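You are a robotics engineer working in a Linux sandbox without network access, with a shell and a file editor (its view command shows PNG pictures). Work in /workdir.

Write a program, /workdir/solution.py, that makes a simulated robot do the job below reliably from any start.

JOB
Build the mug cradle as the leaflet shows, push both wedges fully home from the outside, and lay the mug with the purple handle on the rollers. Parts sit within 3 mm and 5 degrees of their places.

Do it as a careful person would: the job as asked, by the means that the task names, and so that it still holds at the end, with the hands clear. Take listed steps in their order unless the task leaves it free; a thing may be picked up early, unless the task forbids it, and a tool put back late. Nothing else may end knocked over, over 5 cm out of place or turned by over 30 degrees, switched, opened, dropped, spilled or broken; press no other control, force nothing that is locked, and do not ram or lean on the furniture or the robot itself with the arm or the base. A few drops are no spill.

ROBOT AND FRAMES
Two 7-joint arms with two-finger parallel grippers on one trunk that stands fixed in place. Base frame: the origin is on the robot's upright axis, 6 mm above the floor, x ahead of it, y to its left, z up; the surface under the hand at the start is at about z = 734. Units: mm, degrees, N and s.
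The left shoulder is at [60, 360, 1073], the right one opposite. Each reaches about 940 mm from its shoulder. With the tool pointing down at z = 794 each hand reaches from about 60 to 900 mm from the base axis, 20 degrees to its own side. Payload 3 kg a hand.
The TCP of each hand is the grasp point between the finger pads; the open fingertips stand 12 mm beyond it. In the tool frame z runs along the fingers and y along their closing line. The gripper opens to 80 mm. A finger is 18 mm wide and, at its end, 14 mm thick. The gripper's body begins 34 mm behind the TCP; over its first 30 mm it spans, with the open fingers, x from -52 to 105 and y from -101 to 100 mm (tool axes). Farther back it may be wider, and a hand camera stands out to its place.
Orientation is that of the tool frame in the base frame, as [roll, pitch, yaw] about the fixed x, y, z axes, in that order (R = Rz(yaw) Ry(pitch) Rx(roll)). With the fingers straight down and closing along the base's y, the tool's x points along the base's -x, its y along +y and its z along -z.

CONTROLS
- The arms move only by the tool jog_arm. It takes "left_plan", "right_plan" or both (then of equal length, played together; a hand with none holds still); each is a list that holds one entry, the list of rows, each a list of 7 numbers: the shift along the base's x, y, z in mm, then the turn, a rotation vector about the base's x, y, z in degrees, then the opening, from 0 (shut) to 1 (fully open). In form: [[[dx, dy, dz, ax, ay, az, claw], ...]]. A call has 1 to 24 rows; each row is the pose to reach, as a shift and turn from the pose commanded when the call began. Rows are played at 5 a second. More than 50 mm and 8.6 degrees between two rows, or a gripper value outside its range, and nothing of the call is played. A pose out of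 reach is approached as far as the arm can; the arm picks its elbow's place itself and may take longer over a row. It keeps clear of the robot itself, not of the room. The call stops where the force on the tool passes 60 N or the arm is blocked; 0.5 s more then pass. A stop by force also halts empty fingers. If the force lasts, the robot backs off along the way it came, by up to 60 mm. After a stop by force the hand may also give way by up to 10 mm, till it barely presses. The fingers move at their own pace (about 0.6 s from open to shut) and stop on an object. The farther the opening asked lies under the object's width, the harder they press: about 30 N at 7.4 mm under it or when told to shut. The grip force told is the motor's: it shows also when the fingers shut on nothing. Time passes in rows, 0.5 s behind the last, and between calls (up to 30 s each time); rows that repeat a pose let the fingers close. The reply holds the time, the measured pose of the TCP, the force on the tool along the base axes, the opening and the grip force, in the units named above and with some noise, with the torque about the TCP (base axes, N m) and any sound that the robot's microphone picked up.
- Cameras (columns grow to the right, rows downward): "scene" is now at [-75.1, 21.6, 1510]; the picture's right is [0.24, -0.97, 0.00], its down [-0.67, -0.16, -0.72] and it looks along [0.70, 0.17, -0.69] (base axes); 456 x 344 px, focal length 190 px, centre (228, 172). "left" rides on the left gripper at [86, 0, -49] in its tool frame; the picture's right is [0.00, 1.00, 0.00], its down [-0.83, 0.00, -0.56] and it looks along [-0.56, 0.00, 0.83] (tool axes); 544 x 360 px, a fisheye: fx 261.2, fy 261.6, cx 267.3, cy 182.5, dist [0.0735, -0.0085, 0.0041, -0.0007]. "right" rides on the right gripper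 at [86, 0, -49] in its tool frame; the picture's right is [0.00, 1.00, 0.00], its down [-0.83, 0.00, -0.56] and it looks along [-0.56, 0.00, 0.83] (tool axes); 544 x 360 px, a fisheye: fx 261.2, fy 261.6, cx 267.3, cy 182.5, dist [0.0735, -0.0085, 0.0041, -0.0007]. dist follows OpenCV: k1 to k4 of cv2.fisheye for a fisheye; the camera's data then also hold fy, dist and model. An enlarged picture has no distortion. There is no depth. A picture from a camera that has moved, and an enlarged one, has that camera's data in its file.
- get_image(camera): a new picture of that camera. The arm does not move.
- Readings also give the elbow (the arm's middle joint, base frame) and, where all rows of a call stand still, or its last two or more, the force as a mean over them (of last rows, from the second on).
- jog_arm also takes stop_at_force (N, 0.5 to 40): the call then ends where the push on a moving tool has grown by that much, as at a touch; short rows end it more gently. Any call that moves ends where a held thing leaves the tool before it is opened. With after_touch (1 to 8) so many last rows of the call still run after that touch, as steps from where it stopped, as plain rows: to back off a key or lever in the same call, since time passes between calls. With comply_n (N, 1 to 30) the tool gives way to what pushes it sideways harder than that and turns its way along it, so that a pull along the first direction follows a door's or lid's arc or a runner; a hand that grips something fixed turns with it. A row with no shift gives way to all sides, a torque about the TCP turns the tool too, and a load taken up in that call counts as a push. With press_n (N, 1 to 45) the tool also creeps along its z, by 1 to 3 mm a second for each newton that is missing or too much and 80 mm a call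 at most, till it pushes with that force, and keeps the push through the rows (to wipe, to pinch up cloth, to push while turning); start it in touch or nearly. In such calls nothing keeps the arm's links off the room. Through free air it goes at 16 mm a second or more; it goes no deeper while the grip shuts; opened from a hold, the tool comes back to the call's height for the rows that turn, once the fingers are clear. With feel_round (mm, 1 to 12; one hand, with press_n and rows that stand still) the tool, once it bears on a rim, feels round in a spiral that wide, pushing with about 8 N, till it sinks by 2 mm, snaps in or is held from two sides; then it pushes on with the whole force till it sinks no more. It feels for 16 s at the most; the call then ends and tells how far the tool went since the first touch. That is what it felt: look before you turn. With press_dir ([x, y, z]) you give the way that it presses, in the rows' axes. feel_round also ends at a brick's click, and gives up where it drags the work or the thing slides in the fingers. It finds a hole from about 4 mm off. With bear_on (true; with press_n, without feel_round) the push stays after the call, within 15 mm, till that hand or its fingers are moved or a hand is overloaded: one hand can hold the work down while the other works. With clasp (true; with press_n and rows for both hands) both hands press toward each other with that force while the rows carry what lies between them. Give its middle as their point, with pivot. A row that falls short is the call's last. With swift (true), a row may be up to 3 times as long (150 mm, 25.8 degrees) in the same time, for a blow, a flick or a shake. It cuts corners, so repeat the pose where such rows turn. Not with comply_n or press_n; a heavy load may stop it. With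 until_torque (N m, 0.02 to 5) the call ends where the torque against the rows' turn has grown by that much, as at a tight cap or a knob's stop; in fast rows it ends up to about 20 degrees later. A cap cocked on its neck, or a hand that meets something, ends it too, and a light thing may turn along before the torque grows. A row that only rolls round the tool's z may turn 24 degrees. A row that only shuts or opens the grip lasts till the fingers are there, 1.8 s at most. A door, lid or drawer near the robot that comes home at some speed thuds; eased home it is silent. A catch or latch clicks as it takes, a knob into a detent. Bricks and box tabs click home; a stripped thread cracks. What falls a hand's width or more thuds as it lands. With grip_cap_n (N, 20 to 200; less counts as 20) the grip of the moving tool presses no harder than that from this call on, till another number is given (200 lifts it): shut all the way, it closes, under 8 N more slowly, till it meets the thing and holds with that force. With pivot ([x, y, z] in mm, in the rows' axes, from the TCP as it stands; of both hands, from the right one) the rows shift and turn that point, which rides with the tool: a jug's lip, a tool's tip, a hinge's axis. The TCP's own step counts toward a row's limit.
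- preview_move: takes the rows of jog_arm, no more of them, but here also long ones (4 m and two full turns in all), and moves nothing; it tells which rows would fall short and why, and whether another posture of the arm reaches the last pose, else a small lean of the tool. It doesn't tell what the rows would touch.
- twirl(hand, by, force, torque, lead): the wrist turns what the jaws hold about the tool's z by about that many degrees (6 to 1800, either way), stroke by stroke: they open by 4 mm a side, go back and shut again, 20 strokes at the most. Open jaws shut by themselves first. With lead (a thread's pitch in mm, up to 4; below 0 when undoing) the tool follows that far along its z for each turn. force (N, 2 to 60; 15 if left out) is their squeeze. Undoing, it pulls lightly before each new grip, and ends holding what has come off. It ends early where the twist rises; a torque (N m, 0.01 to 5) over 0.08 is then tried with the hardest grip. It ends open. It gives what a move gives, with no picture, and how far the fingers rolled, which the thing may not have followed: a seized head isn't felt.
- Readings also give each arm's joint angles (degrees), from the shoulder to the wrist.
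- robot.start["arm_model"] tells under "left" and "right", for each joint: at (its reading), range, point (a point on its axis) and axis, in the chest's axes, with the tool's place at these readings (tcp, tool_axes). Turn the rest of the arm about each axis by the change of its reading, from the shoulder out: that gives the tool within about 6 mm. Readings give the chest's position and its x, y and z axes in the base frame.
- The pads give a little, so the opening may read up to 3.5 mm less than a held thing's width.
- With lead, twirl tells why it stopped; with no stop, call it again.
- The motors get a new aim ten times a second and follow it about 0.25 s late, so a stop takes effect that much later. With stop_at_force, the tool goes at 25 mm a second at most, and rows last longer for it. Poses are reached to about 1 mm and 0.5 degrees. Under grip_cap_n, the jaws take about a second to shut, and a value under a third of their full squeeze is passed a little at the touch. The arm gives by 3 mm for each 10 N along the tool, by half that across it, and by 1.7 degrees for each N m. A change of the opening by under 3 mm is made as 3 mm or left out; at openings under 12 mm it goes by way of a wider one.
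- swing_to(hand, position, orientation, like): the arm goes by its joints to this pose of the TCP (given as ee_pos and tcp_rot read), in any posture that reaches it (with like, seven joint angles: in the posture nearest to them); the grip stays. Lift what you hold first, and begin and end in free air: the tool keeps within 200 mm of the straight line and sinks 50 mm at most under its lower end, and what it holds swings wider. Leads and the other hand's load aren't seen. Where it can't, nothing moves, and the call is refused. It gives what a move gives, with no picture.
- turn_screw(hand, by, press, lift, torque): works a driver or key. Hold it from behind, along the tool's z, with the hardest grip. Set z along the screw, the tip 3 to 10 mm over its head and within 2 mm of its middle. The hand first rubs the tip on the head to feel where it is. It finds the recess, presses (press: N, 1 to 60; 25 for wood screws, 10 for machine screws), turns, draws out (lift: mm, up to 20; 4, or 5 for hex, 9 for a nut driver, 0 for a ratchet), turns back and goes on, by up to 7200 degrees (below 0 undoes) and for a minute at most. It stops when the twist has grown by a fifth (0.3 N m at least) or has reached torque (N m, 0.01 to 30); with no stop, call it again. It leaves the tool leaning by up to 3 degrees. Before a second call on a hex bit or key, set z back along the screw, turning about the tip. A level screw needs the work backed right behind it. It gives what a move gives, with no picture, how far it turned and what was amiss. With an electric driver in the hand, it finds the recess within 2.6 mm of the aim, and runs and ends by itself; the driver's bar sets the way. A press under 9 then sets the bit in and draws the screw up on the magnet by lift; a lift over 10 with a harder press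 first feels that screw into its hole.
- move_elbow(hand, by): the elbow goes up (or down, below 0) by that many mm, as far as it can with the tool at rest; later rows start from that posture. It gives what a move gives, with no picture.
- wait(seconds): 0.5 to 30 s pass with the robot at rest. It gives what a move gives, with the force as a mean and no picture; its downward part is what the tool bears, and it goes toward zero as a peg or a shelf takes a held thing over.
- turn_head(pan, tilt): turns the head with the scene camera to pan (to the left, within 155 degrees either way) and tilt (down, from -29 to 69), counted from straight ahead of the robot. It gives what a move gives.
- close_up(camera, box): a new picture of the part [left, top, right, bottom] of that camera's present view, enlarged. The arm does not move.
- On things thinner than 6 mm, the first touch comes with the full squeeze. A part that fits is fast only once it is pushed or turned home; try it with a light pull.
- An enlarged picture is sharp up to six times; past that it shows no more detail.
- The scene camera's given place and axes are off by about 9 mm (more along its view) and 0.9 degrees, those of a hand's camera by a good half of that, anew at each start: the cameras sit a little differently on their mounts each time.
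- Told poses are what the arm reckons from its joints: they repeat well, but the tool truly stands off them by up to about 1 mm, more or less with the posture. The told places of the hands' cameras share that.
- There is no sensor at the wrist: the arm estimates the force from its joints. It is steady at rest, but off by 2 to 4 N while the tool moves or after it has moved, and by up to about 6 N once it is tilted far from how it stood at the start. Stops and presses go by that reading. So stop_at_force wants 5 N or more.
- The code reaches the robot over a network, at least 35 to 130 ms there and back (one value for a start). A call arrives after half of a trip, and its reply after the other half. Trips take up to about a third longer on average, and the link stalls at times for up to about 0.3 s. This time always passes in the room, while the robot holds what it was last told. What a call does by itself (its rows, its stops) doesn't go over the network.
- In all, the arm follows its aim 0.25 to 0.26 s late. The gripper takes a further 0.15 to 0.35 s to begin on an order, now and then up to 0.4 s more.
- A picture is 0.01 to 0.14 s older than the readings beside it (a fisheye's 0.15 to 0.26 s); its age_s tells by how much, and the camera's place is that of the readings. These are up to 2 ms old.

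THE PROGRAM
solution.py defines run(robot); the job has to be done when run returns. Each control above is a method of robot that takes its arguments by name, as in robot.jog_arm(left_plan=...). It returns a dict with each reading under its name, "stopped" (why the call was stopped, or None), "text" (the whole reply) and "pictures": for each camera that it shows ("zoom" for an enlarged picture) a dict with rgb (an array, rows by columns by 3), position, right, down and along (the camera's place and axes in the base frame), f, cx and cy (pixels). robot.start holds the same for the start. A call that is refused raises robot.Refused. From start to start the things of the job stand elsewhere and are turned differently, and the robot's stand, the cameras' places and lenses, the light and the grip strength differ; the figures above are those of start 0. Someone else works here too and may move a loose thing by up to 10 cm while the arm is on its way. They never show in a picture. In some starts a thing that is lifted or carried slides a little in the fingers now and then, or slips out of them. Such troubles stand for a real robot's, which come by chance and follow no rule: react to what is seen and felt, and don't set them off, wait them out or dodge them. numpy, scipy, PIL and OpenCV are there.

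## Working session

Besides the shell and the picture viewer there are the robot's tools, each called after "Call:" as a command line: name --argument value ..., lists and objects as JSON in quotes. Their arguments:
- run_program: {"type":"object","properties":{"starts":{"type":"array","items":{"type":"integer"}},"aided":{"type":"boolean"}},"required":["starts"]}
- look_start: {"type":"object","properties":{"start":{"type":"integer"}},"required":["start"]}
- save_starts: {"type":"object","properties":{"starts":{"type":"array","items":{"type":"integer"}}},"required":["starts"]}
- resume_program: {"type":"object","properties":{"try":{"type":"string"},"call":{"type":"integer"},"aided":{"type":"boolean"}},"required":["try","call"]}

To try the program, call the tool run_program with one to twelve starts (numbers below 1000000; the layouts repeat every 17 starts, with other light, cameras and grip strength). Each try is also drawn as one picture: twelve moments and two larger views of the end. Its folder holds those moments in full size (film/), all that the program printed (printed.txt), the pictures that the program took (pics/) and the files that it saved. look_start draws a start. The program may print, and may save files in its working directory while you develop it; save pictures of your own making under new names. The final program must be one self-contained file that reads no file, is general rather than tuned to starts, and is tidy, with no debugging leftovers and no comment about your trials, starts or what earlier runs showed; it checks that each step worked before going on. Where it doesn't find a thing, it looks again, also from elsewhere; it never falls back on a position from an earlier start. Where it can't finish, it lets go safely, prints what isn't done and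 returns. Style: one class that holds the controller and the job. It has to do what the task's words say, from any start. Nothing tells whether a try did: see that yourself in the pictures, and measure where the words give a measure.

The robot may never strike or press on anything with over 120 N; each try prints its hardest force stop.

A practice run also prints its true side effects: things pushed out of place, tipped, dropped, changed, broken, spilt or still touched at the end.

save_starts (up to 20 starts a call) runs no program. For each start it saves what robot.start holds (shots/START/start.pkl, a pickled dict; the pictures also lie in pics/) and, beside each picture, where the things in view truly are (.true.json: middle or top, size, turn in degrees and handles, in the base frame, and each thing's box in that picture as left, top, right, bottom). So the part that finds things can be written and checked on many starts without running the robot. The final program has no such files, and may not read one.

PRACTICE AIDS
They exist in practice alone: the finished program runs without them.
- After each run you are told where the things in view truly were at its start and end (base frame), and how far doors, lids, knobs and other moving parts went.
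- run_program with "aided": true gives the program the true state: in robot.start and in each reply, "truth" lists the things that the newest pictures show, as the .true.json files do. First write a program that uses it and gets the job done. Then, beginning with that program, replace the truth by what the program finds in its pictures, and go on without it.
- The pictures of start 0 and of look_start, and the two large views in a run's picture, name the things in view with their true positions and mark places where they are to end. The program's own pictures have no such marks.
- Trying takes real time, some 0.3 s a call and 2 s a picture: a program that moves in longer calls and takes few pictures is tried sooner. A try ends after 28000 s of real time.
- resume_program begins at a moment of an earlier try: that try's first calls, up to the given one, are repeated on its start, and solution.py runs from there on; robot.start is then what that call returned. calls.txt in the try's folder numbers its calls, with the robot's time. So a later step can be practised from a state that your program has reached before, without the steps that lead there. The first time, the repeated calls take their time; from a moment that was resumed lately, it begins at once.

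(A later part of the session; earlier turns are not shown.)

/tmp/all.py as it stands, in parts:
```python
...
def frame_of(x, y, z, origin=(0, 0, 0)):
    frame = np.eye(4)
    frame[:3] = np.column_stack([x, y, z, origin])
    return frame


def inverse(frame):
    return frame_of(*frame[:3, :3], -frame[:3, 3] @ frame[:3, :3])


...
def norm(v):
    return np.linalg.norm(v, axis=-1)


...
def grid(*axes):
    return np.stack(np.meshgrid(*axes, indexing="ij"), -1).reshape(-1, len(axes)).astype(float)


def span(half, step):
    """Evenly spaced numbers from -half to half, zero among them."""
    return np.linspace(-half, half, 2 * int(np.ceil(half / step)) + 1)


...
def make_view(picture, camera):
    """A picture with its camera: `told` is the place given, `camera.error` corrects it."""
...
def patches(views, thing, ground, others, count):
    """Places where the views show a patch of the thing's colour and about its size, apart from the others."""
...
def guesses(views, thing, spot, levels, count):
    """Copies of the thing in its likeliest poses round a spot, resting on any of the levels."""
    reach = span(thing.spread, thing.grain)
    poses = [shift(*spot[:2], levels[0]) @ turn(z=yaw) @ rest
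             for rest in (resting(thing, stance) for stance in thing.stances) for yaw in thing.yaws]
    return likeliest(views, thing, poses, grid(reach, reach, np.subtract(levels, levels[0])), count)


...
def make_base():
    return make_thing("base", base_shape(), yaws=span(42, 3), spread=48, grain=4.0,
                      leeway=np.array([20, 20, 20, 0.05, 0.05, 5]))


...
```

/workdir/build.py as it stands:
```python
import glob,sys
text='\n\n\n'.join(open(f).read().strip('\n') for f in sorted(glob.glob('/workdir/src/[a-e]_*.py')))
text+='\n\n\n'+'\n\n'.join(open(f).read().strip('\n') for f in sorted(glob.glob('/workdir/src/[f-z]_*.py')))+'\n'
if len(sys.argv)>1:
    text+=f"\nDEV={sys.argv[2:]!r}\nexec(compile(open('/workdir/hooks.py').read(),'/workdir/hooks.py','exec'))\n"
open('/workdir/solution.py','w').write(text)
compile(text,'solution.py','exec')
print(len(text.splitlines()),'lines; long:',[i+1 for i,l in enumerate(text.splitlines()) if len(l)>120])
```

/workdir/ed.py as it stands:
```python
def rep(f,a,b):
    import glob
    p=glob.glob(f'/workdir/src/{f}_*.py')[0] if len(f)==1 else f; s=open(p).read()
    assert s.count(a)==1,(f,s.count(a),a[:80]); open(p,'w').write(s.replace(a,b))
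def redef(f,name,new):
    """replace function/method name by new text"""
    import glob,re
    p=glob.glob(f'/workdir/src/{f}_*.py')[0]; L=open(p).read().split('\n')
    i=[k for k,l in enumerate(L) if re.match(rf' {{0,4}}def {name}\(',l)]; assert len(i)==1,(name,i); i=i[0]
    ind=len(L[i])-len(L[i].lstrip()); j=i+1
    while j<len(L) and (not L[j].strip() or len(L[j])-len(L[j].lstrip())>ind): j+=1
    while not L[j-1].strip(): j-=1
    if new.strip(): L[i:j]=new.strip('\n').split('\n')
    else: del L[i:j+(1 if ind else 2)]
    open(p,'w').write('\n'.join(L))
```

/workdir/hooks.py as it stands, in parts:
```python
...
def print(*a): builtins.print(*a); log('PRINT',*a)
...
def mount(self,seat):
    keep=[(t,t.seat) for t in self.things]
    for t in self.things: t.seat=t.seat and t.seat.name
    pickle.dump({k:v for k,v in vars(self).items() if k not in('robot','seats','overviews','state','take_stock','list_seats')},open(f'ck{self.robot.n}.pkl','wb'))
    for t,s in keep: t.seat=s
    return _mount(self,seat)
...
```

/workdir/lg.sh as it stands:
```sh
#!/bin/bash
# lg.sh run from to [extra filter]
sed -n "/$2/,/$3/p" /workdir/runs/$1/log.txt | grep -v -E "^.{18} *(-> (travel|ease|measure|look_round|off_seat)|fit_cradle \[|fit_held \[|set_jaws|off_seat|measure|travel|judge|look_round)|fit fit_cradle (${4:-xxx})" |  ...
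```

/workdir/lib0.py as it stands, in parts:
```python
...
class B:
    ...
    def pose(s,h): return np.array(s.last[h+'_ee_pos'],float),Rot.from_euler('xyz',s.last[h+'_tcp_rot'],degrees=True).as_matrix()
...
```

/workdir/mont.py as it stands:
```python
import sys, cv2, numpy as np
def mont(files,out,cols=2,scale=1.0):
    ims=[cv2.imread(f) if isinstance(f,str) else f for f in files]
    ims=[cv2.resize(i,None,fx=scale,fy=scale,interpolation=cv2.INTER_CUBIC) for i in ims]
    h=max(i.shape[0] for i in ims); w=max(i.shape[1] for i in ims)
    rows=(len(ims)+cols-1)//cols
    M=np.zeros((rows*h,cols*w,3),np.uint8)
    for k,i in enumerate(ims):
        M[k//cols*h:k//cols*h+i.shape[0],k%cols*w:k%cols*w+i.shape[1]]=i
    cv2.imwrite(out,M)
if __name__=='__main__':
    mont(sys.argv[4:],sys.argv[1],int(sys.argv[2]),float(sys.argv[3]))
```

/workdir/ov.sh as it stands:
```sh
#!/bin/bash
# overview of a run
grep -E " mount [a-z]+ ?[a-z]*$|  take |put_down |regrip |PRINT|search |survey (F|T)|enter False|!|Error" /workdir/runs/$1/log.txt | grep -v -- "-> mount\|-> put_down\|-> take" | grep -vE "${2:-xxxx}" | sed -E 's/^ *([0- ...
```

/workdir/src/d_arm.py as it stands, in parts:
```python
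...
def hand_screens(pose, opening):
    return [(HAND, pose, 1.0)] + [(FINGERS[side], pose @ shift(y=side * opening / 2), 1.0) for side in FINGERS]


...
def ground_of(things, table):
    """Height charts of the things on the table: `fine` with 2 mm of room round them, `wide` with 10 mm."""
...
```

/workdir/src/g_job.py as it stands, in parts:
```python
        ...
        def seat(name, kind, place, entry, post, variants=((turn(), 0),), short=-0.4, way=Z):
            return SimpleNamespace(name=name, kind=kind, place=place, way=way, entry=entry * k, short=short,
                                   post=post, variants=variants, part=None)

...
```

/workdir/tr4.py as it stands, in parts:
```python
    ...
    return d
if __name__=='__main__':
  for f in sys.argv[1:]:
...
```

Call:
run_program --starts '[6,7,8,9,11,15]' --aided true

```text
start 6: the program crashed; ended at 212 s after 147 calls; force stops 0; side effects: none; picture: runs/028_start6/film.png
truly, at the start (base frame, mm): cradle cheek middle [818.0, 292.0, 805.0], turned -89.0 degrees; rubber roller middle [827.0, -88.0, 758.0], turned 1.0 degrees; locking wedge middle [629.0, 216.0, 752.0], turned 77.0 degrees; cradle cheek middle [818.0, 234.0, 805.0], turned -89.0 degrees; rubber roller middle [827.0, -143.0, 758.0], turned 1.0 degrees; locking wedge middle [663.0, -112.0, 752.0], turned -63.0 degrees; hand rest middle [667.0, 67.0, 749.0], turned -87.0 degrees; blank mug with a purple handle middle [678.0, 382.0, 788.0], turned -57.0 degrees; roller rest middle [827.0, -115.0, 745.0], turned -89.0 degrees; cradle parts board middle [768.0, 68.0, 736.0], turned -89.0 degrees; cradle base middle [804.0, 69.0, 751.0], turned -89.0 degrees
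truly, at the end (base frame, mm): cradle cheek middle [818.0, 292.0, 805.0], turned -89.0 degrees; rubber roller middle [827.0, -88.0, 758.0], turned 1.0 degrees; locking wedge middle [629.0, 216.0, 752.0], turned 77.0 degrees; cradle cheek middle [802.0, 7.0, 807.0], turned -89.0 degrees; rubber roller middle [827.0, -143.0, 758.0], turned 1.0 degrees; locking wedge middle [663.0, -112.0, 752.0], turned -63.0 degrees; hand rest middle [667.0, 67.0, 749.0], turned -87.0 degrees; blank mug with a purple handle middle [678.0, 382.0, 788.0], turned -57.0 degrees; cradle base middle [804.0, 69.0, 751.0], turned -89.0 degrees; cradle parts board middle [768.0, 68.0, 736.0], turned -89.0 degrees; roller rest middle [827.0, -115.0, 745.0], turned -89.0 degrees; slotted block middle [832.0, 263.0, 750.0], turned -89.0 degrees; mug cradle leaflet middle [1083.0, 67.0, 863.0], turned -94.0 degrees
Traceback (most recent call last):
  File "/workdir/hooks.py", line 102, in run
    try: me.build()
         ~~~~~~~~^^
  File "/workdir/hooks.py", line 33, in g
    r=f(self,*a,**k)
  File "solution.py", line 1590, in build
    self.mount(self.open_seats()[0])
    ~~~~~~~~~~^^^^^^^^^^^^^^^^^^^^^^
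  File "/workdir/hooks.py", line 84, in mount
    pickle.dump({k:v for k,v in vars(self).items() if k not in('robot','seats','overviews','state','take_stock','list_seats')},open(f'ck{self.robot.n}.pkl','wb'))
    ~~~~~~~~~~~^^^^^^^^^^^^^^^^^^^^^^^^^^^^^^^^^^^^^^^^^^^^^^^^^^^^^^^^^^^^^^^^^^^^^^^^^^^^^^^^^^^^^^^^^^^^^^^^^^^^^^^^^^^^^^^^^^^^^^^^^^^^^^^^^^^^^^^^^^^^^^^^^^^
AttributeError: Can't get local object 'CradleBuilder.list_seats.<locals>.<lambda>'

start 7: the program crashed; ended at 130 s after 91 calls; force stops 0; side effects: none; picture: runs/028_start7/film.png
truly, at the start (base frame, mm): cradle cheek middle [849.0, 218.0, 805.0], turned -96.0 degrees; rubber roller middle [812.0, -167.0, 757.0], turned -6.0 degrees; locking wedge middle [723.0, 236.0, 752.0], turned -67.0 degrees; cradle cheek middle [843.0, 162.0, 805.0], turned -96.0 degrees; rubber roller middle [806.0, -226.0, 757.0], turned -6.0 degrees; locking wedge middle [682.0, -278.0, 752.0], turned -76.0 degrees; hand rest middle [669.0, -50.0, 749.0], turned -94.0 degrees; blank mug with a purple handle middle [792.0, 341.0, 788.0], turned 169.0 degrees; roller rest middle [809.0, -196.0, 745.0], turned -96.0 degrees
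truly, at the end (base frame, mm): cradle cheek middle [849.0, 218.0, 805.0], turned -96.0 degrees; rubber roller middle [812.0, -167.0, 757.0], turned -6.0 degrees; locking wedge middle [723.0, 236.0, 752.0], turned -67.0 degrees; cradle cheek middle [799.0, -66.0, 807.0], turned -96.0 degrees; rubber roller middle [806.0, -226.0, 757.0], turned -6.0 degrees; locking wedge middle [682.0, -278.0, 752.0], turned -76.0 degrees; hand rest middle [669.0, -50.0, 749.0], turned -94.0 degrees; blank mug with a purple handle middle [792.0, 341.0, 788.0], turned 169.0 degrees; cradle base middle [808.0, -6.0, 752.0], turned -96.0 degrees; cradle parts board middle [772.0, -2.0, 736.0], turned -96.0 degrees; roller rest middle [809.0, -196.0, 745.0], turned -96.0 degrees; slotted block middle [860.0, 188.0, 750.0], turned -96.0 degrees; mug cradle leaflet middle [1087.0, -22.0, 863.0], turned -92.0 degrees
Traceback (most recent call last):
  File "/workdir/hooks.py", line 102, in run
    try: me.build()
         ~~~~~~~~^^
  File "/workdir/hooks.py", line 33, in g
    r=f(self,*a,**k)
  File "solution.py", line 1590, in build
    self.mount(self.open_seats()[0])
    ~~~~~~~~~~^^^^^^^^^^^^^^^^^^^^^^
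  File "/workdir/hooks.py", line 84, in mount
    pickle.dump({k:v for k,v in vars(self).items() if k not in('robot','seats','overviews','state','take_stock','list_seats')},open(f'ck{self.robot.n}.pkl','wb'))
    ~~~~~~~~~~~^^^^^^^^^^^^^^^^^^^^^^^^^^^^^^^^^^^^^^^^^^^^^^^^^^^^^^^^^^^^^^^^^^^^^^^^^^^^^^^^^^^^^^^^^^^^^^^^^^^^^^^^^^^^^^^^^^^^^^^^^^^^^^^^^^^^^^^^^^^^^^^^^^^
AttributeError: Can't get local object 'CradleBuilder.list_seats.<locals>.<lambda>'

start 8: the program crashed; ended at 135 s after 92 calls; force stops 0; side effects: none; picture: runs/028_start8/film.png
truly, at the start (base frame, mm): cradle cheek middle [773.0, 188.0, 812.0], turned -91.0 degrees; rubber roller middle [774.0, -181.0, 762.0], turned -1.0 degrees; locking wedge middle [646.0, 122.0, 757.0], turned 31.0 degrees; cradle cheek middle [772.0, 129.0, 812.0], turned -91.0 degrees; rubber roller middle [774.0, -241.0, 762.0], turned -1.0 degrees; locking wedge middle [714.0, -313.0, 757.0], turned 12.0 degrees; hand rest middle [623.0, -29.0, 754.0], turned -89.0 degrees; blank mug with a purple handle middle [848.0, 310.0, 794.0], turned 24.0 degrees; roller rest middle [774.0, -211.0, 750.0], turned -91.0 degrees; slotted block middle [788.0, 158.0, 754.0], turned -91.0 degrees; cradle base middle [755.0, -31.0, 756.0], turned -91.0 degrees; cradle parts board middle [721.0, -30.0, 740.0], turned -91.0 degrees
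truly, at the end (base frame, mm): cradle cheek middle [773.0, 188.0, 812.0], turned -91.0 degrees; rubber roller middle [774.0, -181.0, 762.0], turned -1.0 degrees; locking wedge middle [646.0, 122.0, 757.0], turned 31.0 degrees; cradle cheek middle [753.0, -94.0, 814.0], turned -91.0 degrees; rubber roller middle [774.0, -241.0, 762.0], turned -1.0 degrees; locking wedge middle [714.0, -313.0, 757.0], turned 12.0 degrees; hand rest middle [623.0, -29.0, 754.0], turned -89.0 degrees; blank mug with a purple handle middle [848.0, 310.0, 794.0], turned 24.0 degrees; cradle base middle [755.0, -31.0, 756.0], turned -91.0 degrees; cradle parts board middle [721.0, -30.0, 740.0], turned -91.0 degrees; roller rest middle [774.0, -211.0, 750.0], turned -91.0 degrees; slotted block middle [788.0, 158.0, 754.0], turned -91.0 degrees; mug cradle leaflet middle [1009.0, -18.0, 867.0], turned -96.0 degrees
Traceback (most recent call last):
  File "/workdir/hooks.py", line 102, in run
    try: me.build()
         ~~~~~~~~^^
  File "/workdir/hooks.py", line 33, in g
    r=f(self,*a,**k)
  File "solution.py", line 1590, in build
    self.mount(self.open_seats()[0])
    ~~~~~~~~~~^^^^^^^^^^^^^^^^^^^^^^
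  File "/workdir/hooks.py", line 84, in mount
    pickle.dump({k:v for k,v in vars(self).items() if k not in('robot','seats','overviews','state','take_stock','list_seats')},open(f'ck{self.robot.n}.pkl','wb'))
    ~~~~~~~~~~~^^^^^^^^^^^^^^^^^^^^^^^^^^^^^^^^^^^^^^^^^^^^^^^^^^^^^^^^^^^^^^^^^^^^^^^^^^^^^^^^^^^^^^^^^^^^^^^^^^^^^^^^^^^^^^^^^^^^^^^^^^^^^^^^^^^^^^^^^^^^^^^^^^^
AttributeError: Can't get local object 'CradleBuilder.list_seats.<locals>.<lambda>'

start 9: the program crashed; ended at 249 s after 142 calls; force stops 0; side effects: none; picture: runs/028_start9/film.png
truly, at the start (base frame, mm): cradle cheek middle [782.0, 299.0, 811.0], turned -86.0 degrees; rubber roller middle [812.0, -62.0, 763.0], turned 4.0 degrees; locking wedge middle [757.0, 353.0, 758.0], turned 17.0 degrees; cradle cheek middle [786.0, 242.0, 811.0], turned -86.0 degrees; rubber roller middle [816.0, -116.0, 763.0], turned 4.0 degrees; locking wedge middle [591.0, -103.0, 758.0], turned -9.0 degrees; hand rest middle [638.0, 75.0, 755.0], turned -84.0 degrees; blank mug with a purple handle middle [637.0, 371.0, 794.0], turned -15.0 degrees; cradle parts board middle [742.0, 82.0, 742.0], turned -86.0 degrees; cradle base middle [779.0, 85.0, 757.0], turned -86.0 degrees; roller rest middle [814.0, -89.0, 751.0], turned -86.0 degrees
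truly, at the end (base frame, mm): cradle cheek middle [791.0, 311.0, 811.0], turned -88.0 degrees; rubber roller middle [812.0, -62.0, 763.0], turned 4.0 degrees; locking wedge middle [757.0, 353.0, 758.0], turned 17.0 degrees; cradle cheek middle [782.0, 23.0, 813.0], turned -86.0 degrees; rubber roller middle [816.0, -116.0, 763.0], turned 4.0 degrees; locking wedge middle [591.0, -103.0, 758.0], turned -9.0 degrees; hand rest middle [638.0, 75.0, 755.0], turned -84.0 degrees; blank mug with a purple handle middle [637.0, 371.0, 794.0], turned -15.0 degrees; cradle base middle [780.0, 85.0, 757.0], turned -86.0 degrees; cradle parts board middle [742.0, 82.0, 742.0], turned -86.0 degrees; roller rest middle [814.0, -89.0, 751.0], turned -86.0 degrees; slotted block middle [804.0, 283.0, 755.0], turned -89.0 degrees; mug cradle leaflet middle [1037.0, 178.0, 869.0], turned -84.0 degrees
right cheek: the cheek has slipped out of the fingers
Traceback (most recent call last):
  File "/workdir/hooks.py", line 102, in run
    try: me.build()
         ~~~~~~~~^^
  File "/workdir/hooks.py", line 33, in g
    r=f(self,*a,**k)
  File "solution.py", line 1590, in build
    self.mount(self.open_seats()[0])
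    ~~~~~~~~~~^^^^^^^^^^^^^^^^^^^^^^
  File "/workdir/hooks.py", line 84, in mount
    pickle.dump({k:v for k,v in vars(self).items() if k not in('robot','seats','overviews','state','take_stock','list_seats')},open(f'ck{self.robot.n}.pkl','wb'))
    ~~~~~~~~~~~^^^^^^^^^^^^^^^^^^^^^^^^^^^^^^^^^^^^^^^^^^^^^^^^^^^^^^^^^^^^^^^^^^^^^^^^^^^^^^^^^^^^^^^^^^^^^^^^^^^^^^^^^^^^^^^^^^^^^^^^^^^^^^^^^^^^^^^^^^^^^^^^^^^
AttributeError: Can't get local object 'CradleBuilder.list_seats.<locals>.<lambda>'

start 11: the program crashed; ended at 146 s after 95 calls; force stops 0; side effects: none; picture: runs/028_start11/film.png
truly, at the start (base frame, mm): cradle cheek middle [779.0, 273.0, 820.0], turned -86.0 degrees; rubber roller middle [807.0, -112.0, 774.0], turned 4.0 degrees; locking wedge middle [587.0, -10.0, 769.0], turned 161.0 degrees; cradle cheek middle [782.0, 218.0, 820.0], turned -86.0 degrees; rubber roller middle [810.0, -165.0, 774.0], turned 4.0 degrees; locking wedge middle [564.0, -68.0, 752.0], turned -114.0 degrees; hand rest middle [641.0, 39.0, 766.0], turned -84.0 degrees; blank mug with a purple handle middle [798.0, 395.0, 804.0], turned 24.0 degrees; slotted block middle [794.0, 246.0, 767.0], turned -86.0 degrees; cradle parts board middle [740.0, 45.0, 753.0], turned -86.0 degrees; cradle base middle [776.0, 47.0, 768.0], turned -86.0 degrees; roller rest middle [809.0, -139.0, 763.0], turned -86.0 degrees
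truly, at the end (base frame, mm): cradle cheek middle [779.0, 273.0, 820.0], turned -86.0 degrees; rubber roller middle [807.0, -112.0, 774.0], turned 4.0 degrees; locking wedge middle [587.0, -10.0, 769.0], turned 161.0 degrees; cradle cheek middle [778.0, -12.0, 822.0], turned -87.0 degrees; rubber roller middle [810.0, -165.0, 774.0], turned 4.0 degrees; locking wedge middle [564.0, -68.0, 752.0], turned -114.0 degrees; hand rest middle [641.0, 39.0, 766.0], turned -84.0 degrees; blank mug with a purple handle middle [798.0, 395.0, 804.0], turned 24.0 degrees; cradle base middle [776.0, 47.0, 768.0], turned -86.0 degrees; cradle parts board middle [740.0, 45.0, 753.0], turned -86.0 degrees; roller rest middle [809.0, -139.0, 763.0], turned -86.0 degrees; slotted block middle [794.0, 246.0, 767.0], turned -86.0 degrees; mug cradle leaflet middle [1052.0, 43.0, 880.0], turned -94.0 degrees
Traceback (most recent call last):
  File "/workdir/hooks.py", line 102, in run
    try: me.build()
         ~~~~~~~~^^
  File "/workdir/hooks.py", line 33, in g
    r=f(self,*a,**k)
  File "solution.py", line 1590, in build
    self.mount(self.open_seats()[0])
    ~~~~~~~~~~^^^^^^^^^^^^^^^^^^^^^^
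  File "/workdir/hooks.py", line 84, in mount
    pickle.dump({k:v for k,v in vars(self).items() if k not in('robot','seats','overviews','state','take_stock','list_seats')},open(f'ck{self.robot.n}.pkl','wb'))
    ~~~~~~~~~~~^^^^^^^^^^^^^^^^^^^^^^^^^^^^^^^^^^^^^^^^^^^^^^^^^^^^^^^^^^^^^^^^^^^^^^^^^^^^^^^^^^^^^^^^^^^^^^^^^^^^^^^^^^^^^^^^^^^^^^^^^^^^^^^^^^^^^^^^^^^^^^^^^^^
AttributeError: Can't get local object 'CradleBuilder.list_seats.<locals>.<lambda>'

start 15: the program crashed; ended at 128 s after 91 calls; force stops 0; side effects: none; picture: runs/028_start15/film.png
truly, at the start (base frame, mm): cradle cheek middle [794.0, 246.0, 816.0], turned -92.0 degrees; rubber roller middle [784.0, -137.0, 770.0], turned -2.0 degrees; locking wedge middle [670.0, 176.0, 764.0], turned -81.0 degrees; cradle cheek middle [792.0, 190.0, 816.0], turned -92.0 degrees; rubber roller middle [782.0, -192.0, 770.0], turned -2.0 degrees; locking wedge middle [669.0, -252.0, 764.0], turned -179.0 degrees; hand rest middle [635.0, 28.0, 762.0], turned -90.0 degrees; blank mug with a purple handle middle [720.0, 341.0, 799.0], turned -153.0 degrees; roller rest middle [783.0, -164.0, 758.0], turned -92.0 degrees; slotted block middle [807.0, 218.0, 762.0], turned -92.0 degrees; cradle parts board middle [734.0, 24.0, 749.0], turned -92.0 degrees; cradle base middle [769.0, 23.0, 764.0], turned -92.0 degrees
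truly, at the end (base frame, mm): cradle cheek middle [795.0, 249.0, 816.0], turned -92.0 degrees; rubber roller middle [784.0, -137.0, 770.0], turned -2.0 degrees; locking wedge middle [670.0, 176.0, 764.0], turned -81.0 degrees; cradle cheek middle [765.0, -37.0, 818.0], turned -92.0 degrees; rubber roller middle [782.0, -192.0, 770.0], turned -2.0 degrees; locking wedge middle [669.0, -252.0, 764.0], turned -179.0 degrees; hand rest middle [635.0, 28.0, 762.0], turned -90.0 degrees; blank mug with a purple handle middle [720.0, 341.0, 799.0], turned -153.0 degrees; cradle base middle [769.0, 23.0, 764.0], turned -92.0 degrees; cradle parts board middle [734.0, 24.0, 749.0], turned -92.0 degrees; roller rest middle [783.0, -164.0, 758.0], turned -92.0 degrees; slotted block middle [807.0, 220.0, 762.0], turned -92.0 degrees; mug cradle leaflet middle [1041.0, 54.0, 876.0], turned -97.0 degrees
Traceback (most recent call last):
  File "/workdir/hooks.py", line 102, in run
    try: me.build()
         ~~~~~~~~^^
  File "/workdir/hooks.py", line 33, in g
    r=f(self,*a,**k)
  File "solution.py", line 1590, in build
    self.mount(self.open_seats()[0])
    ~~~~~~~~~~^^^^^^^^^^^^^^^^^^^^^^
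  File "/workdir/hooks.py", line 84, in mount
    pickle.dump({k:v for k,v in vars(self).items() if k not in('robot','seats','overviews','state','take_stock','list_seats')},open(f'ck{self.robot.n}.pkl','wb'))
    ~~~~~~~~~~~^^^^^^^^^^^^^^^^^^^^^^^^^^^^^^^^^^^^^^^^^^^^^^^^^^^^^^^^^^^^^^^^^^^^^^^^^^^^^^^^^^^^^^^^^^^^^^^^^^^^^^^^^^^^^^^^^^^^^^^^^^^^^^^^^^^^^^^^^^^^^^^^^^^
AttributeError: Can't get local object 'CradleBuilder.list_seats.<locals>.<lambda>'
```

```bash
cd /workdir && python3 - <<'E'
from ed import *
rep('hooks.py',"""    keep=[(t,t.seat) for t in self.things]
    for t in self.things: t.seat=t.seat and t.seat.name""","""    keep=[(t,t.seat,getattr(t,'plan',None)) for t in self.things]
    for t in self.things: t.seat=t.seat and t.seat.name; t.plan=None""")
rep('hooks.py',"    for t,s in keep: t.seat=s","    for t,s,p in keep: t.seat=s; t.plan=p")
E
python3 build.py dev; ./ov.sh 028_start9; ./ov.sh 028_start6; W=170 ./lg.sh 028_start9 "mount right cheek" "PRINT" | head -40
```

```text
1602 lines; long: [958, 964]
32 search 0.70 slotted block <[797.7 273.3 747.1] x4 > sup 0.90/525 |err [-0.3 2.3 0. ] yaw -86.0 tilt 0
38 search 0.77 mug <[656.2 367. 746.7] x165 > sup 0.94/437 |err [-0.3 1.3 -0.8] yaw -15.0 tilt 0
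46 search 0.74 hand rest <[638.9 76.2 746.8] x6 > sup 0.86/489 |err [ 0.9 1.2 -1.4] yaw -84.0 tilt 0
52 search 0.75 roller <[812.2 -61.7 762.8] x4 > sup 0.90/317 |err [ 0.2 0.3 -0.2] yaw 4.0 tilt 0
58 search 0.79 roller <[ 816.1 -115.4 761.9] x4 z[0.01, -0.05, 1.0]> sup 0.93/308 |err [ 0.1 0.6 -1.1] yaw 4.0 tilt 0
64 search 0.90 wedge <[ 595. -103.4 747.3] x171 > sup 1.00/329 |err [-0.7 0.4 -0.7] yaw -9.0 tilt 0
70 search 0.92 wedge <[761.9 355.7 747.3] x-163 > sup 1.00/323 |err [ 0.2 1.3 -0.8] yaw 17.0 tilt 0
70 mount right cheek
70 take left cheek ns
76 ! {'stopped in row 3 (left hand)': 'the held thing left the tool; the commanded pose is now the '}
76 PRINT right cheek: the cheek has slipped out of the fingers
82 -> survey True
88 search 0.52 cheek <[847.2 275.4 736. ] x-176 z[0.07, -1.0, 0.05]> sup 0.56/53 |err [ 73.1 -13.3 -71.7] yaw -89.0 tilt 12
98 search 0.40 cheek <[926.3 61.5 752.2] x102 z[-0.86, -0.2, 0.47]> sup 0.44/67 |err [ 97.9 -206. -36.7] yaw -89.0 tilt 12
104 search 0.46 cheek <[911.8 27.4 761. ] x-88 z[-0.49, 0.02, 0.87]> sup 0.48/98 |err [ 96.8 -201. -9.7] yaw -89.0 tilt 12
110 search 0.67 cheek <[806.4 255.2 764. ] x1 z[0.01, -0.21, 0.98]> sup 0.90/171 |err [ 0.2 1.2 -1.1] yaw -89.0 tilt 12
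110 take left cheek ns
126 ! {'stopped in row 3 (left hand)': 'the force on the tool changed by as much as was asked; the c'}
129 -> enter False
136 ! {'stopped in row 2 (left hand)': 'the force on the tool changed by as much as was asked; the c'}
AttributeError: Can't get local object 'CradleBuilder.list_seats.<locals>.<lambda>'
87 search 0.70 slotted block <[832.2 262.5 743.3] x1 > sup 0.88/515 |err [ 0.2 -0.6 1.2] yaw -89.0 tilt 0
93 search 0.74 mug <[689.2 363.9 741.7] x123 > sup 0.90/425 |err [ 0.4 -0.7 0.4] yaw -57.0 tilt 0
100 search 0.79 hand rest <[667.3 67. 741.8] x3 > sup 0.85/491 |err [ 0.3 0. -0.3] yaw -87.0 tilt 0
106 search 0.75 roller <[ 828.8 -143.7 756.8] x0 z[-0.0, 0.33, 0.94]> sup 0.85/265 |err [ 1.8 -0.7 -1.2] yaw 1.0 tilt 0
112 search 0.76 roller <[827.8 -88. 756.5] x1 > sup 0.88/298 |err [ 0.8 -0. -1.5] yaw 1.0 tilt 0
118 search 0.88 wedge <[ 665.6 -116.1 741.3] x116 > sup 0.98/304 |err [ 0.5 0.3 -0.7] yaw -63.0 tilt 0
124 search 0.90 wedge <[629.9 220.3 741.9] x-103 > sup 1.00/341 |err [-0.2 -0.4 -0. ] yaw 77.0 tilt 0
124 mount right cheek
124 take left cheek ns
AttributeError: Can't get local object 'CradleBuilder.list_seats.<locals>.<lambda>'
70 mount right cheek
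70 advance right cheek
70 find_missing cheek
70 plan cheek right cheek
70 -> plan plan(left,6,cost 0.4,place None) cpu 0.0
70 plan cheek right cheek
70 -> plan plan(left,6,cost 0.5,place None) cpu 0.0
70 take left cheek ns
71 play left 9 [0.51, -0.52, -0.24] [0.08, 0.07, -0.13] F [-1.1, 0.0, -0.3] open 22.8 j [10 33 0]
71 recheck left cheek
72 fit recheck cheek <[799.9 244. 764.9] x4 z[0.0, -0.0, 1.0]> sup 1.00/102 |err [-0.6 0.8 -0.2] yaw -86.0 tilt 0 d [-0.6 -0.7 0.7 -0. 0.1 -0.1] 
73 play left 2 [-0.19, -0.05, 0.59] [0.13, 0.0, -0.13] F [-0.8, -0.2, -0.4] open 22.8 j [10 35 0]
74 play left 2 [0.22, -0.34, -0.21] [0.13, 0.0, -0.13] F [-0.4, -0.5, 0.1] open 22.8 j [10 38 0]
75 play left 3 [0.16, -0.24, -0.14] [-0.01, -0.01, -0.09] F [-0.6, -0.5, 0.1] open 8.6 j [10 38 0]
75 carry_out plan(left,6,cost 0.5,place None)
75 insert plan(left,6,cost 0.5,place None) right cheek
75 approach cheek right cheek <[0. 0. 0.] x0 z[0.0, 0.0, 1.0]>
75 carry cheek <[796.1 25. 800.1] x4 z[0.0, -0.0, 1.0]>
76 ! {'stopped in row 3 (left hand)': 'the held thing left the tool; the commanded pose is now the '}
76 lose cheek
76 PRINT right cheek: the cheek has slipped out of the fingers
```

```bash
cd /workdir && W=170 ./lg.sh 028_start15 "mount right cheek" "face" | head -30; ls runs/028_start9/film runs/028_start9/ov
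```

```text
69 mount right cheek
69 advance right cheek
69 find_missing cheek
69 plan cheek right cheek
69 -> plan plan(left,6,cost 0.4,place None) cpu 0.0
69 plan cheek right cheek
69 -> plan plan(left,6,cost 0.4,place None) cpu 0.0
69 take left cheek ns
70 play left 11 [-0.39, 0.2, -0.54] [0.36, 0.16, -0.08] F [-1.1, 1.2, 0.0] open 22.3 j [14 35 -1]
70 recheck left cheek
71 fit recheck cheek <[805.8 191.5 771.7] x-2 z[0.0, -0.0, 1.0]> sup 0.98/89 |err [-0.1 2. 0.3] yaw -92.0 tilt 0 d [-0.2 1.4 0.6 0. 0.2 0.1] 
72 play left 2 [0.47, -0.11, 0.08] [-0.06, -0.13, 0.13] F [0.0, 1.3, 0.9] open 22.3 j [14 38 -1]
73 play left 2 [0.64, 0.06, -0.22] [-0.06, -0.13, 0.03] F [0.2, 0.7, 0.9] open 22.3 j [14 40 -1]
74 play left 3 [0.45, -0.06, -0.06] [-0.04, -0.09, 0.02] F [-0.2, 1.0, 0.5] open 8.4 j [14 40 -1]
74 carry_out plan(left,6,cost 0.4,place None)
74 insert plan(left,6,cost 0.4,place None) right cheek
74 approach cheek right cheek <[0. 0. 0.] x0 z[0.0, 0.0, 1.0]>
74 carry cheek <[778.5 -37.5 806.5] x-2 z[-0.0, -0.0, 1.0]>
75 play left 3 [0.31, 0.26, 0.14] [-0.03, 0.04, 0.11] F [1.5, 0.0, -0.2] open 8.4 j [14 37 -1]
76 play left 11 [-0.16, -0.14, 0.56] [-0.0, 0.01, 0.16] F [0.0, -1.8, 0.4] open 8.4 j [30 50 1]
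76 face right arr(30, 3) 85 26 330
runs/028_start9/film:
00_0s.png
01_12s.png
02_35s.png
03_45s.png
04_64s.png
05_79s.png
06_99s.png
07_110s.png
08_131s.png
09_166s.png
10_225s.png
11_249s.png

runs/028_start9/ov:
0026_find_base_base.jpg
0032_search_slottedblock.jpg
0032_search_slottedblock.pkl
0038_search_mug.jpg
0038_search_mug.pkl
0046_search_handrest.jpg
0046_search_handrest.pkl
0052_search_roller.jpg
0052_search_roller.pkl
0058_search_roller.jpg
0058_search_roller.pkl
0064_search_wedge.jpg
0064_search_wedge.pkl
0070_search_wedge.jpg
0070_search_wedge.pkl
0072_recheck_cheek.jpg
0082_fit_cradle_base.jpg
0088_search_cheek.jpg
0088_search_cheek.pkl
0098_search_cheek.jpg
0098_search_cheek.pkl
0104_search_cheek.jpg
0104_search_cheek.pkl
0110_search_cheek.jpg
0110_search_cheek.pkl
0112_recheck_cheek.jpg
0119_fit_cradle_base.jpg
0121_fit_cradle_base.jpg
0124_fit_cradle_base.jpg
0128_fit_cradle_base.jpg
0131_fit_cradle_base.jpg
0134_fit_cradle_base.jpg
0138_fit_cradle_base.jpg
0142_fit_cradle_base.jpg
```

```bash
cd /workdir && grep -E "find_base|calibrate|overlook" runs/028_start6/log.txt | sed -E 's/^ *([0-9]+) +[0-9.]+ +[0-9]+ +/\1 /; s/  +/ /g' | cut -c1-170 | grep -v -- "->"; ls runs/028_start6/ov runs/028_start6/pics | head -30
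```

```text
0 find_base
0 overlook 0
4 calibrate left base
16 fit calibrate base <[ 717.7 -421.2 760.1] x1 z[0.0, 0.0, 1.0]> sup 0.29/175 d [-2.3 2.8 -1.1 -0. 0. 0.7] k 0.987
16 fit calibrate base <[ 645.4 -386.8 736.8] x-1 z[-0.0, -0.0, 1.0]> sup 0.28/199 d [ 9.2 -3.2 -4.4 0. -0. -3.9] k 0.984
16 fit calibrate base <[ 645.7 -430.6 739.3] x-1 z[0.0, -0.0, 1.0]> sup 0.21/148 d [ 6.3 -10.3 -1.9 0. 0. 2.2] k 0.994
16 fit calibrate base <[ 645.6 -430.6 739.1] x-1 z[0.0, -0.0, 1.0]> sup 0.21/148 d [ 2.7 -10.4 -2.1 0. 0. 5.2] k 0.994
16 calibrate right base
28 fit calibrate base <[ 685. -375.5 732.9] x1 z[0.0, 0.0, 1.0]> sup 0.28/199 d [ 3.4 1.7 -8.1 -0. 0. 1.2] k 0.989
28 fit calibrate base <[ 770.1 -421.3 740.9] x1 z[0.0, -0.0, 1.0]> sup 0.25/192 d [ 4.4 0.1 -4.1 0. 0. 3.6] k 1.003
28 fit calibrate base <[ 676.6 -373.9 735.2] x1 z[0.0, 0.0, 1.0]> sup 0.25/183 d [ 7.1 2.9 -5.8 -0. 0. -2. ] k 1.014
28 fit calibrate base <[ 685.8 -381.8 729.4] x0 z[-0.0, -0.0, 1.0]> sup 0.20/145 d [ 12.5 -3.3 -11.6 0. -0. 6.2] k 1.002
28 fit find_base base <[ 685.9 -376.5 735.3] x1 z[0.0, 0.0, 1.0]> sup 0.23/316 d [ 0.9 -1. 2.5 -0. 0. -0.1] k 0.983
28 overlook 1
32 calibrate left base
44 fit calibrate base <[1013.3 -250.3 760.6] x0 z[0.0, 0.0, 1.0]> sup 0.33/219 |err [ 209.3 -319.3 0.1] yaw -89.0 tilt 0 d [ 1.3 1.7 -0.6 -0. 0. 0.4] k 0.989
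44 fit calibrate base <[1014. -250.5 760.2] x1 z[0.0, 0.0, 1.0]> sup 0.33/219 |err [ 210. -319.5 -0.3] yaw -89.0 tilt 0 d [-5.7 5.8 3. -0. 0. -2.5] k 0.990
44 fit calibrate base <[1014. -245.8 758.3] x1 z[0.0, 0.0, 1.0]> sup 0.30/197 |err [ 210. -314.8 -2. ] yaw -89.0 tilt 0 d [-6.1 1.9 1.1 -0. 0. 3.6] k 0.972
44 fit calibrate base <[1021.4 -296.7 762.3] x1 z[0.0, -0.0, 1.0]> sup 0.34/203 |err [ 217.4 -365.7 1.5] yaw -89.0 tilt 0 d [ 0.5 -8.8 1.1 0. 0. -4.6] k 1.021
44 calibrate right base
55 fit calibrate base <[1036.7 -256.3 741.6] x-0 z[0.0, 0.0, 1.0]> sup 0.27/179 d [ 7.3 -3.6 -0. -0. 0. -0. ] k 1.052
55 fit calibrate base <[1021.6 -291.2 759.7] x0 z[0.0, -0.0, 1.0]> sup 0.23/183 d [ 4.3 1.3 -5.9 0. 0. -2.9] k 1.072
55 fit calibrate base <[1038. -259.4 742. ] x0 z[0.0, 0.0, 1.0]> sup 0.26/178 d [ 8.9 -6.3 0.4 -0. 0. 3. ] k 1.073
55 fit calibrate base <[1037.5 -259.9 742.5] x0 z[0.0, 0.0, 1.0]> sup 0.27/186 d [ 4.2 0.4 -3.1 -0. 0. -6. ] k 1.070
55 fit find_base base <[1036.5 -258.6 739.5] x0 z[0.0, 0.0, 1.0]> sup 0.20/277 d [-1. 1.3 -3. -0. 0. 0.2] k 1.069
55 overlook 2
59 calibrate left base
69 fit calibrate base <[803.5 67.8 760.2] x1 z[-0.0, -0.0, 1.0]> sup 0.83/664 |err [-0.5 -1.2 -0.3] yaw -89.0 tilt 0 d [-0.5 -0.2 -1. 0. -0. 0.6] k 0.993
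69 fit calibrate base <[803.5 67.8 760.2] x1 z[-0.0, -0.0, 1.0]> sup 0.83/664 |err [-0.5 -1.2 -0.3] yaw -89.0 tilt 0 d [-0.5 -0.1 -5. 0. -0. -2.4] k 0.993
69 fit calibrate base <[803.5 67.8 760.2] x1 z[-0.0, -0.0, 1.0]> sup 0.83/664 |err [-0.5 -1.2 -0.3] yaw -89.0 tilt 0 d [-0.5 -0.2 -1. 0. -0. 3.6] k 0.993
69 fit calibrate base <[803.5 67.8 760.2] x1 z[-0.0, -0.0, 1.0]> sup 0.83/664 |err [-0.5 -1.2 -0.3] yaw -89.0 tilt 0 d [-4.1 4.3 -1. 0. -0. -5.4] k 0.993
69 calibrate right base
81 fit calibrate base <[805.3 68.6 760.3] x0 z[0.0, -0.0, 1.0]> sup 0.79/604 |err [ 1.3 -0.4 -0.2] yaw -89.0 tilt 0 d [-2.2 -3.2 -0.8 0. 0. 0.2] k 0.993
81 fit calibrate base <[805.3 68.6 760.3] x0 z[0.0, -0.0, 1.0]> sup 0.79/604 |err [ 1.3 -0.4 -0.2] yaw -89.0 tilt 0 d [-2.3 -3.1 -0.8 0. 0. -2.7] k 0.993
81 fit calibrate base <[805.3 68.6 760.3] x0 z[0.0, -0.0, 1.0]> sup 0.79/603 |err [ 1.3 -0.4 -0.2] yaw -89.0 tilt 0 d [-2. -3.3 -0.8 0. 0. 3.3] k 0.993
81 fit calibrate base <[805.3 68.6 760.3] x0 z[0.0, -0.0, 1.0]> sup 0.79/603 |err [ 1.3 -0.4 -0.2] yaw -89.0 tilt 0 d [-2.5 -3. -0.8 0. 0. -5.7] k 0.993
81 fit find_base base <[804.1 68.1 761. ] x0 z[-0.0, -0.0, 1.0]> sup 0.81/1269 |err [ 0.1 -0.9 0.5] yaw -89.0 tilt 0 d [-1.3 -0.5 0.8 -0. -0. 0.2] k 0.990
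runs/028_start6/ov:
0028_find_base_base.jpg
0055_find_base_base.jpg
0081_find_base_base.jpg
0087_search_slottedblock.jpg
0087_search_slottedblock.pkl
0093_search_mug.jpg
0093_search_mug.pkl
0100_search_handrest.jpg
0100_search_handrest.pkl
0106_search_roller.jpg
0106_search_roller.pkl
0112_search_roller.jpg
0112_search_roller.pkl
0118_search_wedge.jpg
0118_search_wedge.pkl
0124_search_wedge.jpg
0124_search_wedge.pkl
0126_recheck_cheek.jpg
0133_fit_cradle_base.jpg
0136_fit_cradle_base.jpg
0139_fit_cradle_base.jpg
0143_fit_cradle_base.jpg
0147_fit_cradle_base.jpg

runs/028_start6/pics:
000_left.json
000_left.png
000_right.json
000_right.png
```

```bash
cd /workdir && ls runs/028_start6/pics | grep png | head -12; python3 mont.py /tmp/m.png 2 1.3 $(ls runs/028_start6/pics/*.png | grep -v "000_" | head -2)
```

```text
000_left.png
000_right.png
000_scene.png
002_right.png
004_left.png
005_zoom.png
006_zoom.png
012_zoom.png
013_left.png
015_zoom.png
016_left.png
019_zoom.png
```

View /tmp/m.png

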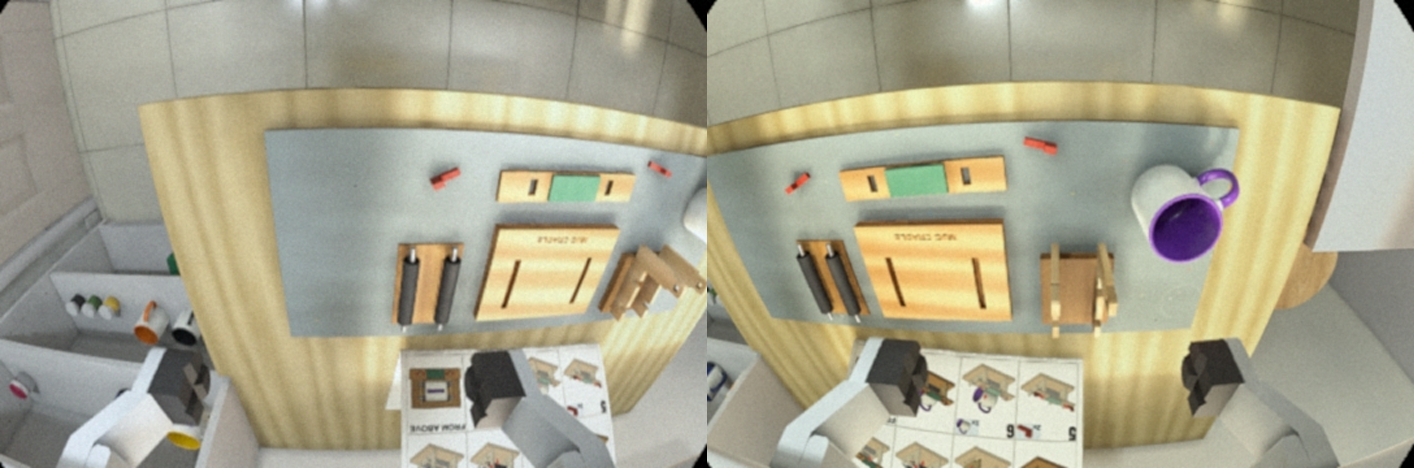

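```bash
cd /workdir && cat runs/028_start6/pics/002_right.json | head -c 600; cat off.py; cat > t8.py <<'E'
import json,glob,sys,cv2,re
import numpy as np
src=''.join(open(f).read()+'\n\n' for f in sorted(glob.glob('src/[a-g]_*.py')))
exec(src)
np.set_printoptions(precision=1,suppress=True,linewidth=200)
def load(f):
    d=json.load(open(f[:-3]+'json')); d['rgb']=cv2.imread(f)[:,:,::-1]
    cam=SimpleNamespace(error=np.zeros(6),shake=np.array([.4,.4,.4,.04,.04,.04]),leeway=np.array([5, 5, 6, 0.6, 0.6, 0.6]))
    v=make_view(d,cam)
    tool=v.told@inverse(frame_of([0,1,0],[-.83,0,-.56],[-.56,0,.83],[86,0,-49]))
    v.screens=hand_screens(tool,80); return v
def first_views(run):
    return [load(f) for f in sorted(glob.glob(f'runs/{run}/pics/*.png')) if '000_' not in f and 'zoom' not in f][:2]
if __name__=='__main__':
  for run in sys.argv[1:]:
    views=first_views(run); base=make_base(); g=ground_of([],734.)
    for spot in patches(views,base,g,[],10):
        b=guesses(views,base,spot,746+span(16,8),1)[0]; print(run,spot,b.pose[:3,3],round(float(b.score),2))
E
python3 t8.py 028_start6
```

```text
{"position": [527.0, -230.2, 1121.0], "right": [-0.0032, 1.0, 0.0023], "down": [0.8654, 0.0017, 0.501], "along": [0.501, 0.0036, -0.8654], "f": 261.2, "cx": 267.3, "cy": 182.5, "fy": 261.6, "dist": [0.0735, -0.0085, 0.0041, -0.0007], "model": "fisheye", "age_s": 0.222}from dev import *
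def builder(ck):
    me=CradleBuilder.__new__(CradleBuilder); vars(me).update(pickle.load(open('/workdir/runs/'+ck,'rb')),overviews=[])
    me.seats=seats=me.list_seats()
    makers={'cheek':make_cheek,'roller':make_roller,'hand rest':make_rest,'wedge':make_wedge,'mug':make_mug}
    for t in me.things:
        if t.name in makers: vars(t).update({k:v for k,v in vars(makers[t.name](t.scale)).items() if k not in('pose','seat','holder')})
        for s in seats:
            if s.name==t.seat: t.seat=s; s.part=t
    return me
def last(run): return run+'/'+sorted((os.path.basename(f) for f in glob.glob(f'/workdir/runs/{run}/ck*.pkl')),key=lambda f:int(f[2:-4]))[-1]
028_start6 [ 832. -392.  749.] [ 792.  -424.   765.2] 0.3
028_start6 [ 632. -396.  749.] [ 680.  -432.   757.2] 0.41
028_start6 [ 892. -392.  749.] [ 928.  -352.   773.2] 0.25
028_start6 [ 772. -384.  749.] [ 728.  -432.   757.2] 0.33
028_start6 [ 952. -388.  749.] [1000.  -340.   765.2] 0.27
028_start6 [ 996. -232.  749.] [ 992.  -268.   781.2] 0.31
028_start6 [ 692. -392.  749.] [ 728.  -428.   757.2] 0.38
028_start6 [832. 272. 749.] [876.  224.  765.2] 0.28
028_start6 [796.  32. 749.] [800.   68.  765.2] 0.69
028_start6 [ 996. -344.  749.] [1020.  -296.   757.2] 0.3
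```

```bash
cd /workdir && cat > t9.py <<'E'
from t8 import *
import time,os
for run in sys.argv[1:]:
    views=first_views(run); base=make_base(); t=time.time()
    found=[guesses(views,base,spot,746+span(16,8),1)[0] for spot in grid(760+span(144,96),span(288,96))]
    found.sort(key=lambda g:-g.score); b=found[0]
    o=next(g for g in found if norm(g.pose[:3,3]-b.pose[:3,3])>40)
    print(run,b.pose[:3,3],round(float(b.score),2),o.pose[:3,3],round(float(o.score),2),len(found),round(time.time()-t))
E
python3 t9.py $(ls runs | grep -E "^02[68]")
```

```text
026_start10 [808.   24.  781.2] 0.64 [812.   72.  781.2] 0.45 35 3
026_start12 [804.  116.  757.2] 0.55 [808.   32.  765.2] 0.43 35 3
026_start16 [828.    4.  773.2] 0.59 [856.   24.  749.2] 0.47 35 4
026_start3 [772.    0.  765.2] 0.57 [780.   64.  757.2] 0.43 35 3
026_start4 [784.  128.  765.2] 0.66 [704.  116.  765.2] 0.42 35 3
026_start5 [760.   -8.  773.2] 0.57 [768.  -48.  749.2] 0.41 35 3
028_start11 [784.   48.  773.2] 0.62 [804.  -56.  757.2] 0.39 35 3
028_start15 [792.    8.  749.2] 0.48 [784.   48.  749.2] 0.47 35 3
028_start6 [800.   68.  765.2] 0.69 [800.   24.  765.2] 0.46 35 3
028_start7 [808.   -8.  765.2] 0.67 [808.  -52.  757.2] 0.49 35 3
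028_start8 [752.  -36.  773.2] 0.66 [796.  -68.  765.2] 0.37 35 3
028_start9 [776.   88.  765.2] 0.61 [788.   48.  757.2] 0.39 35 3
```

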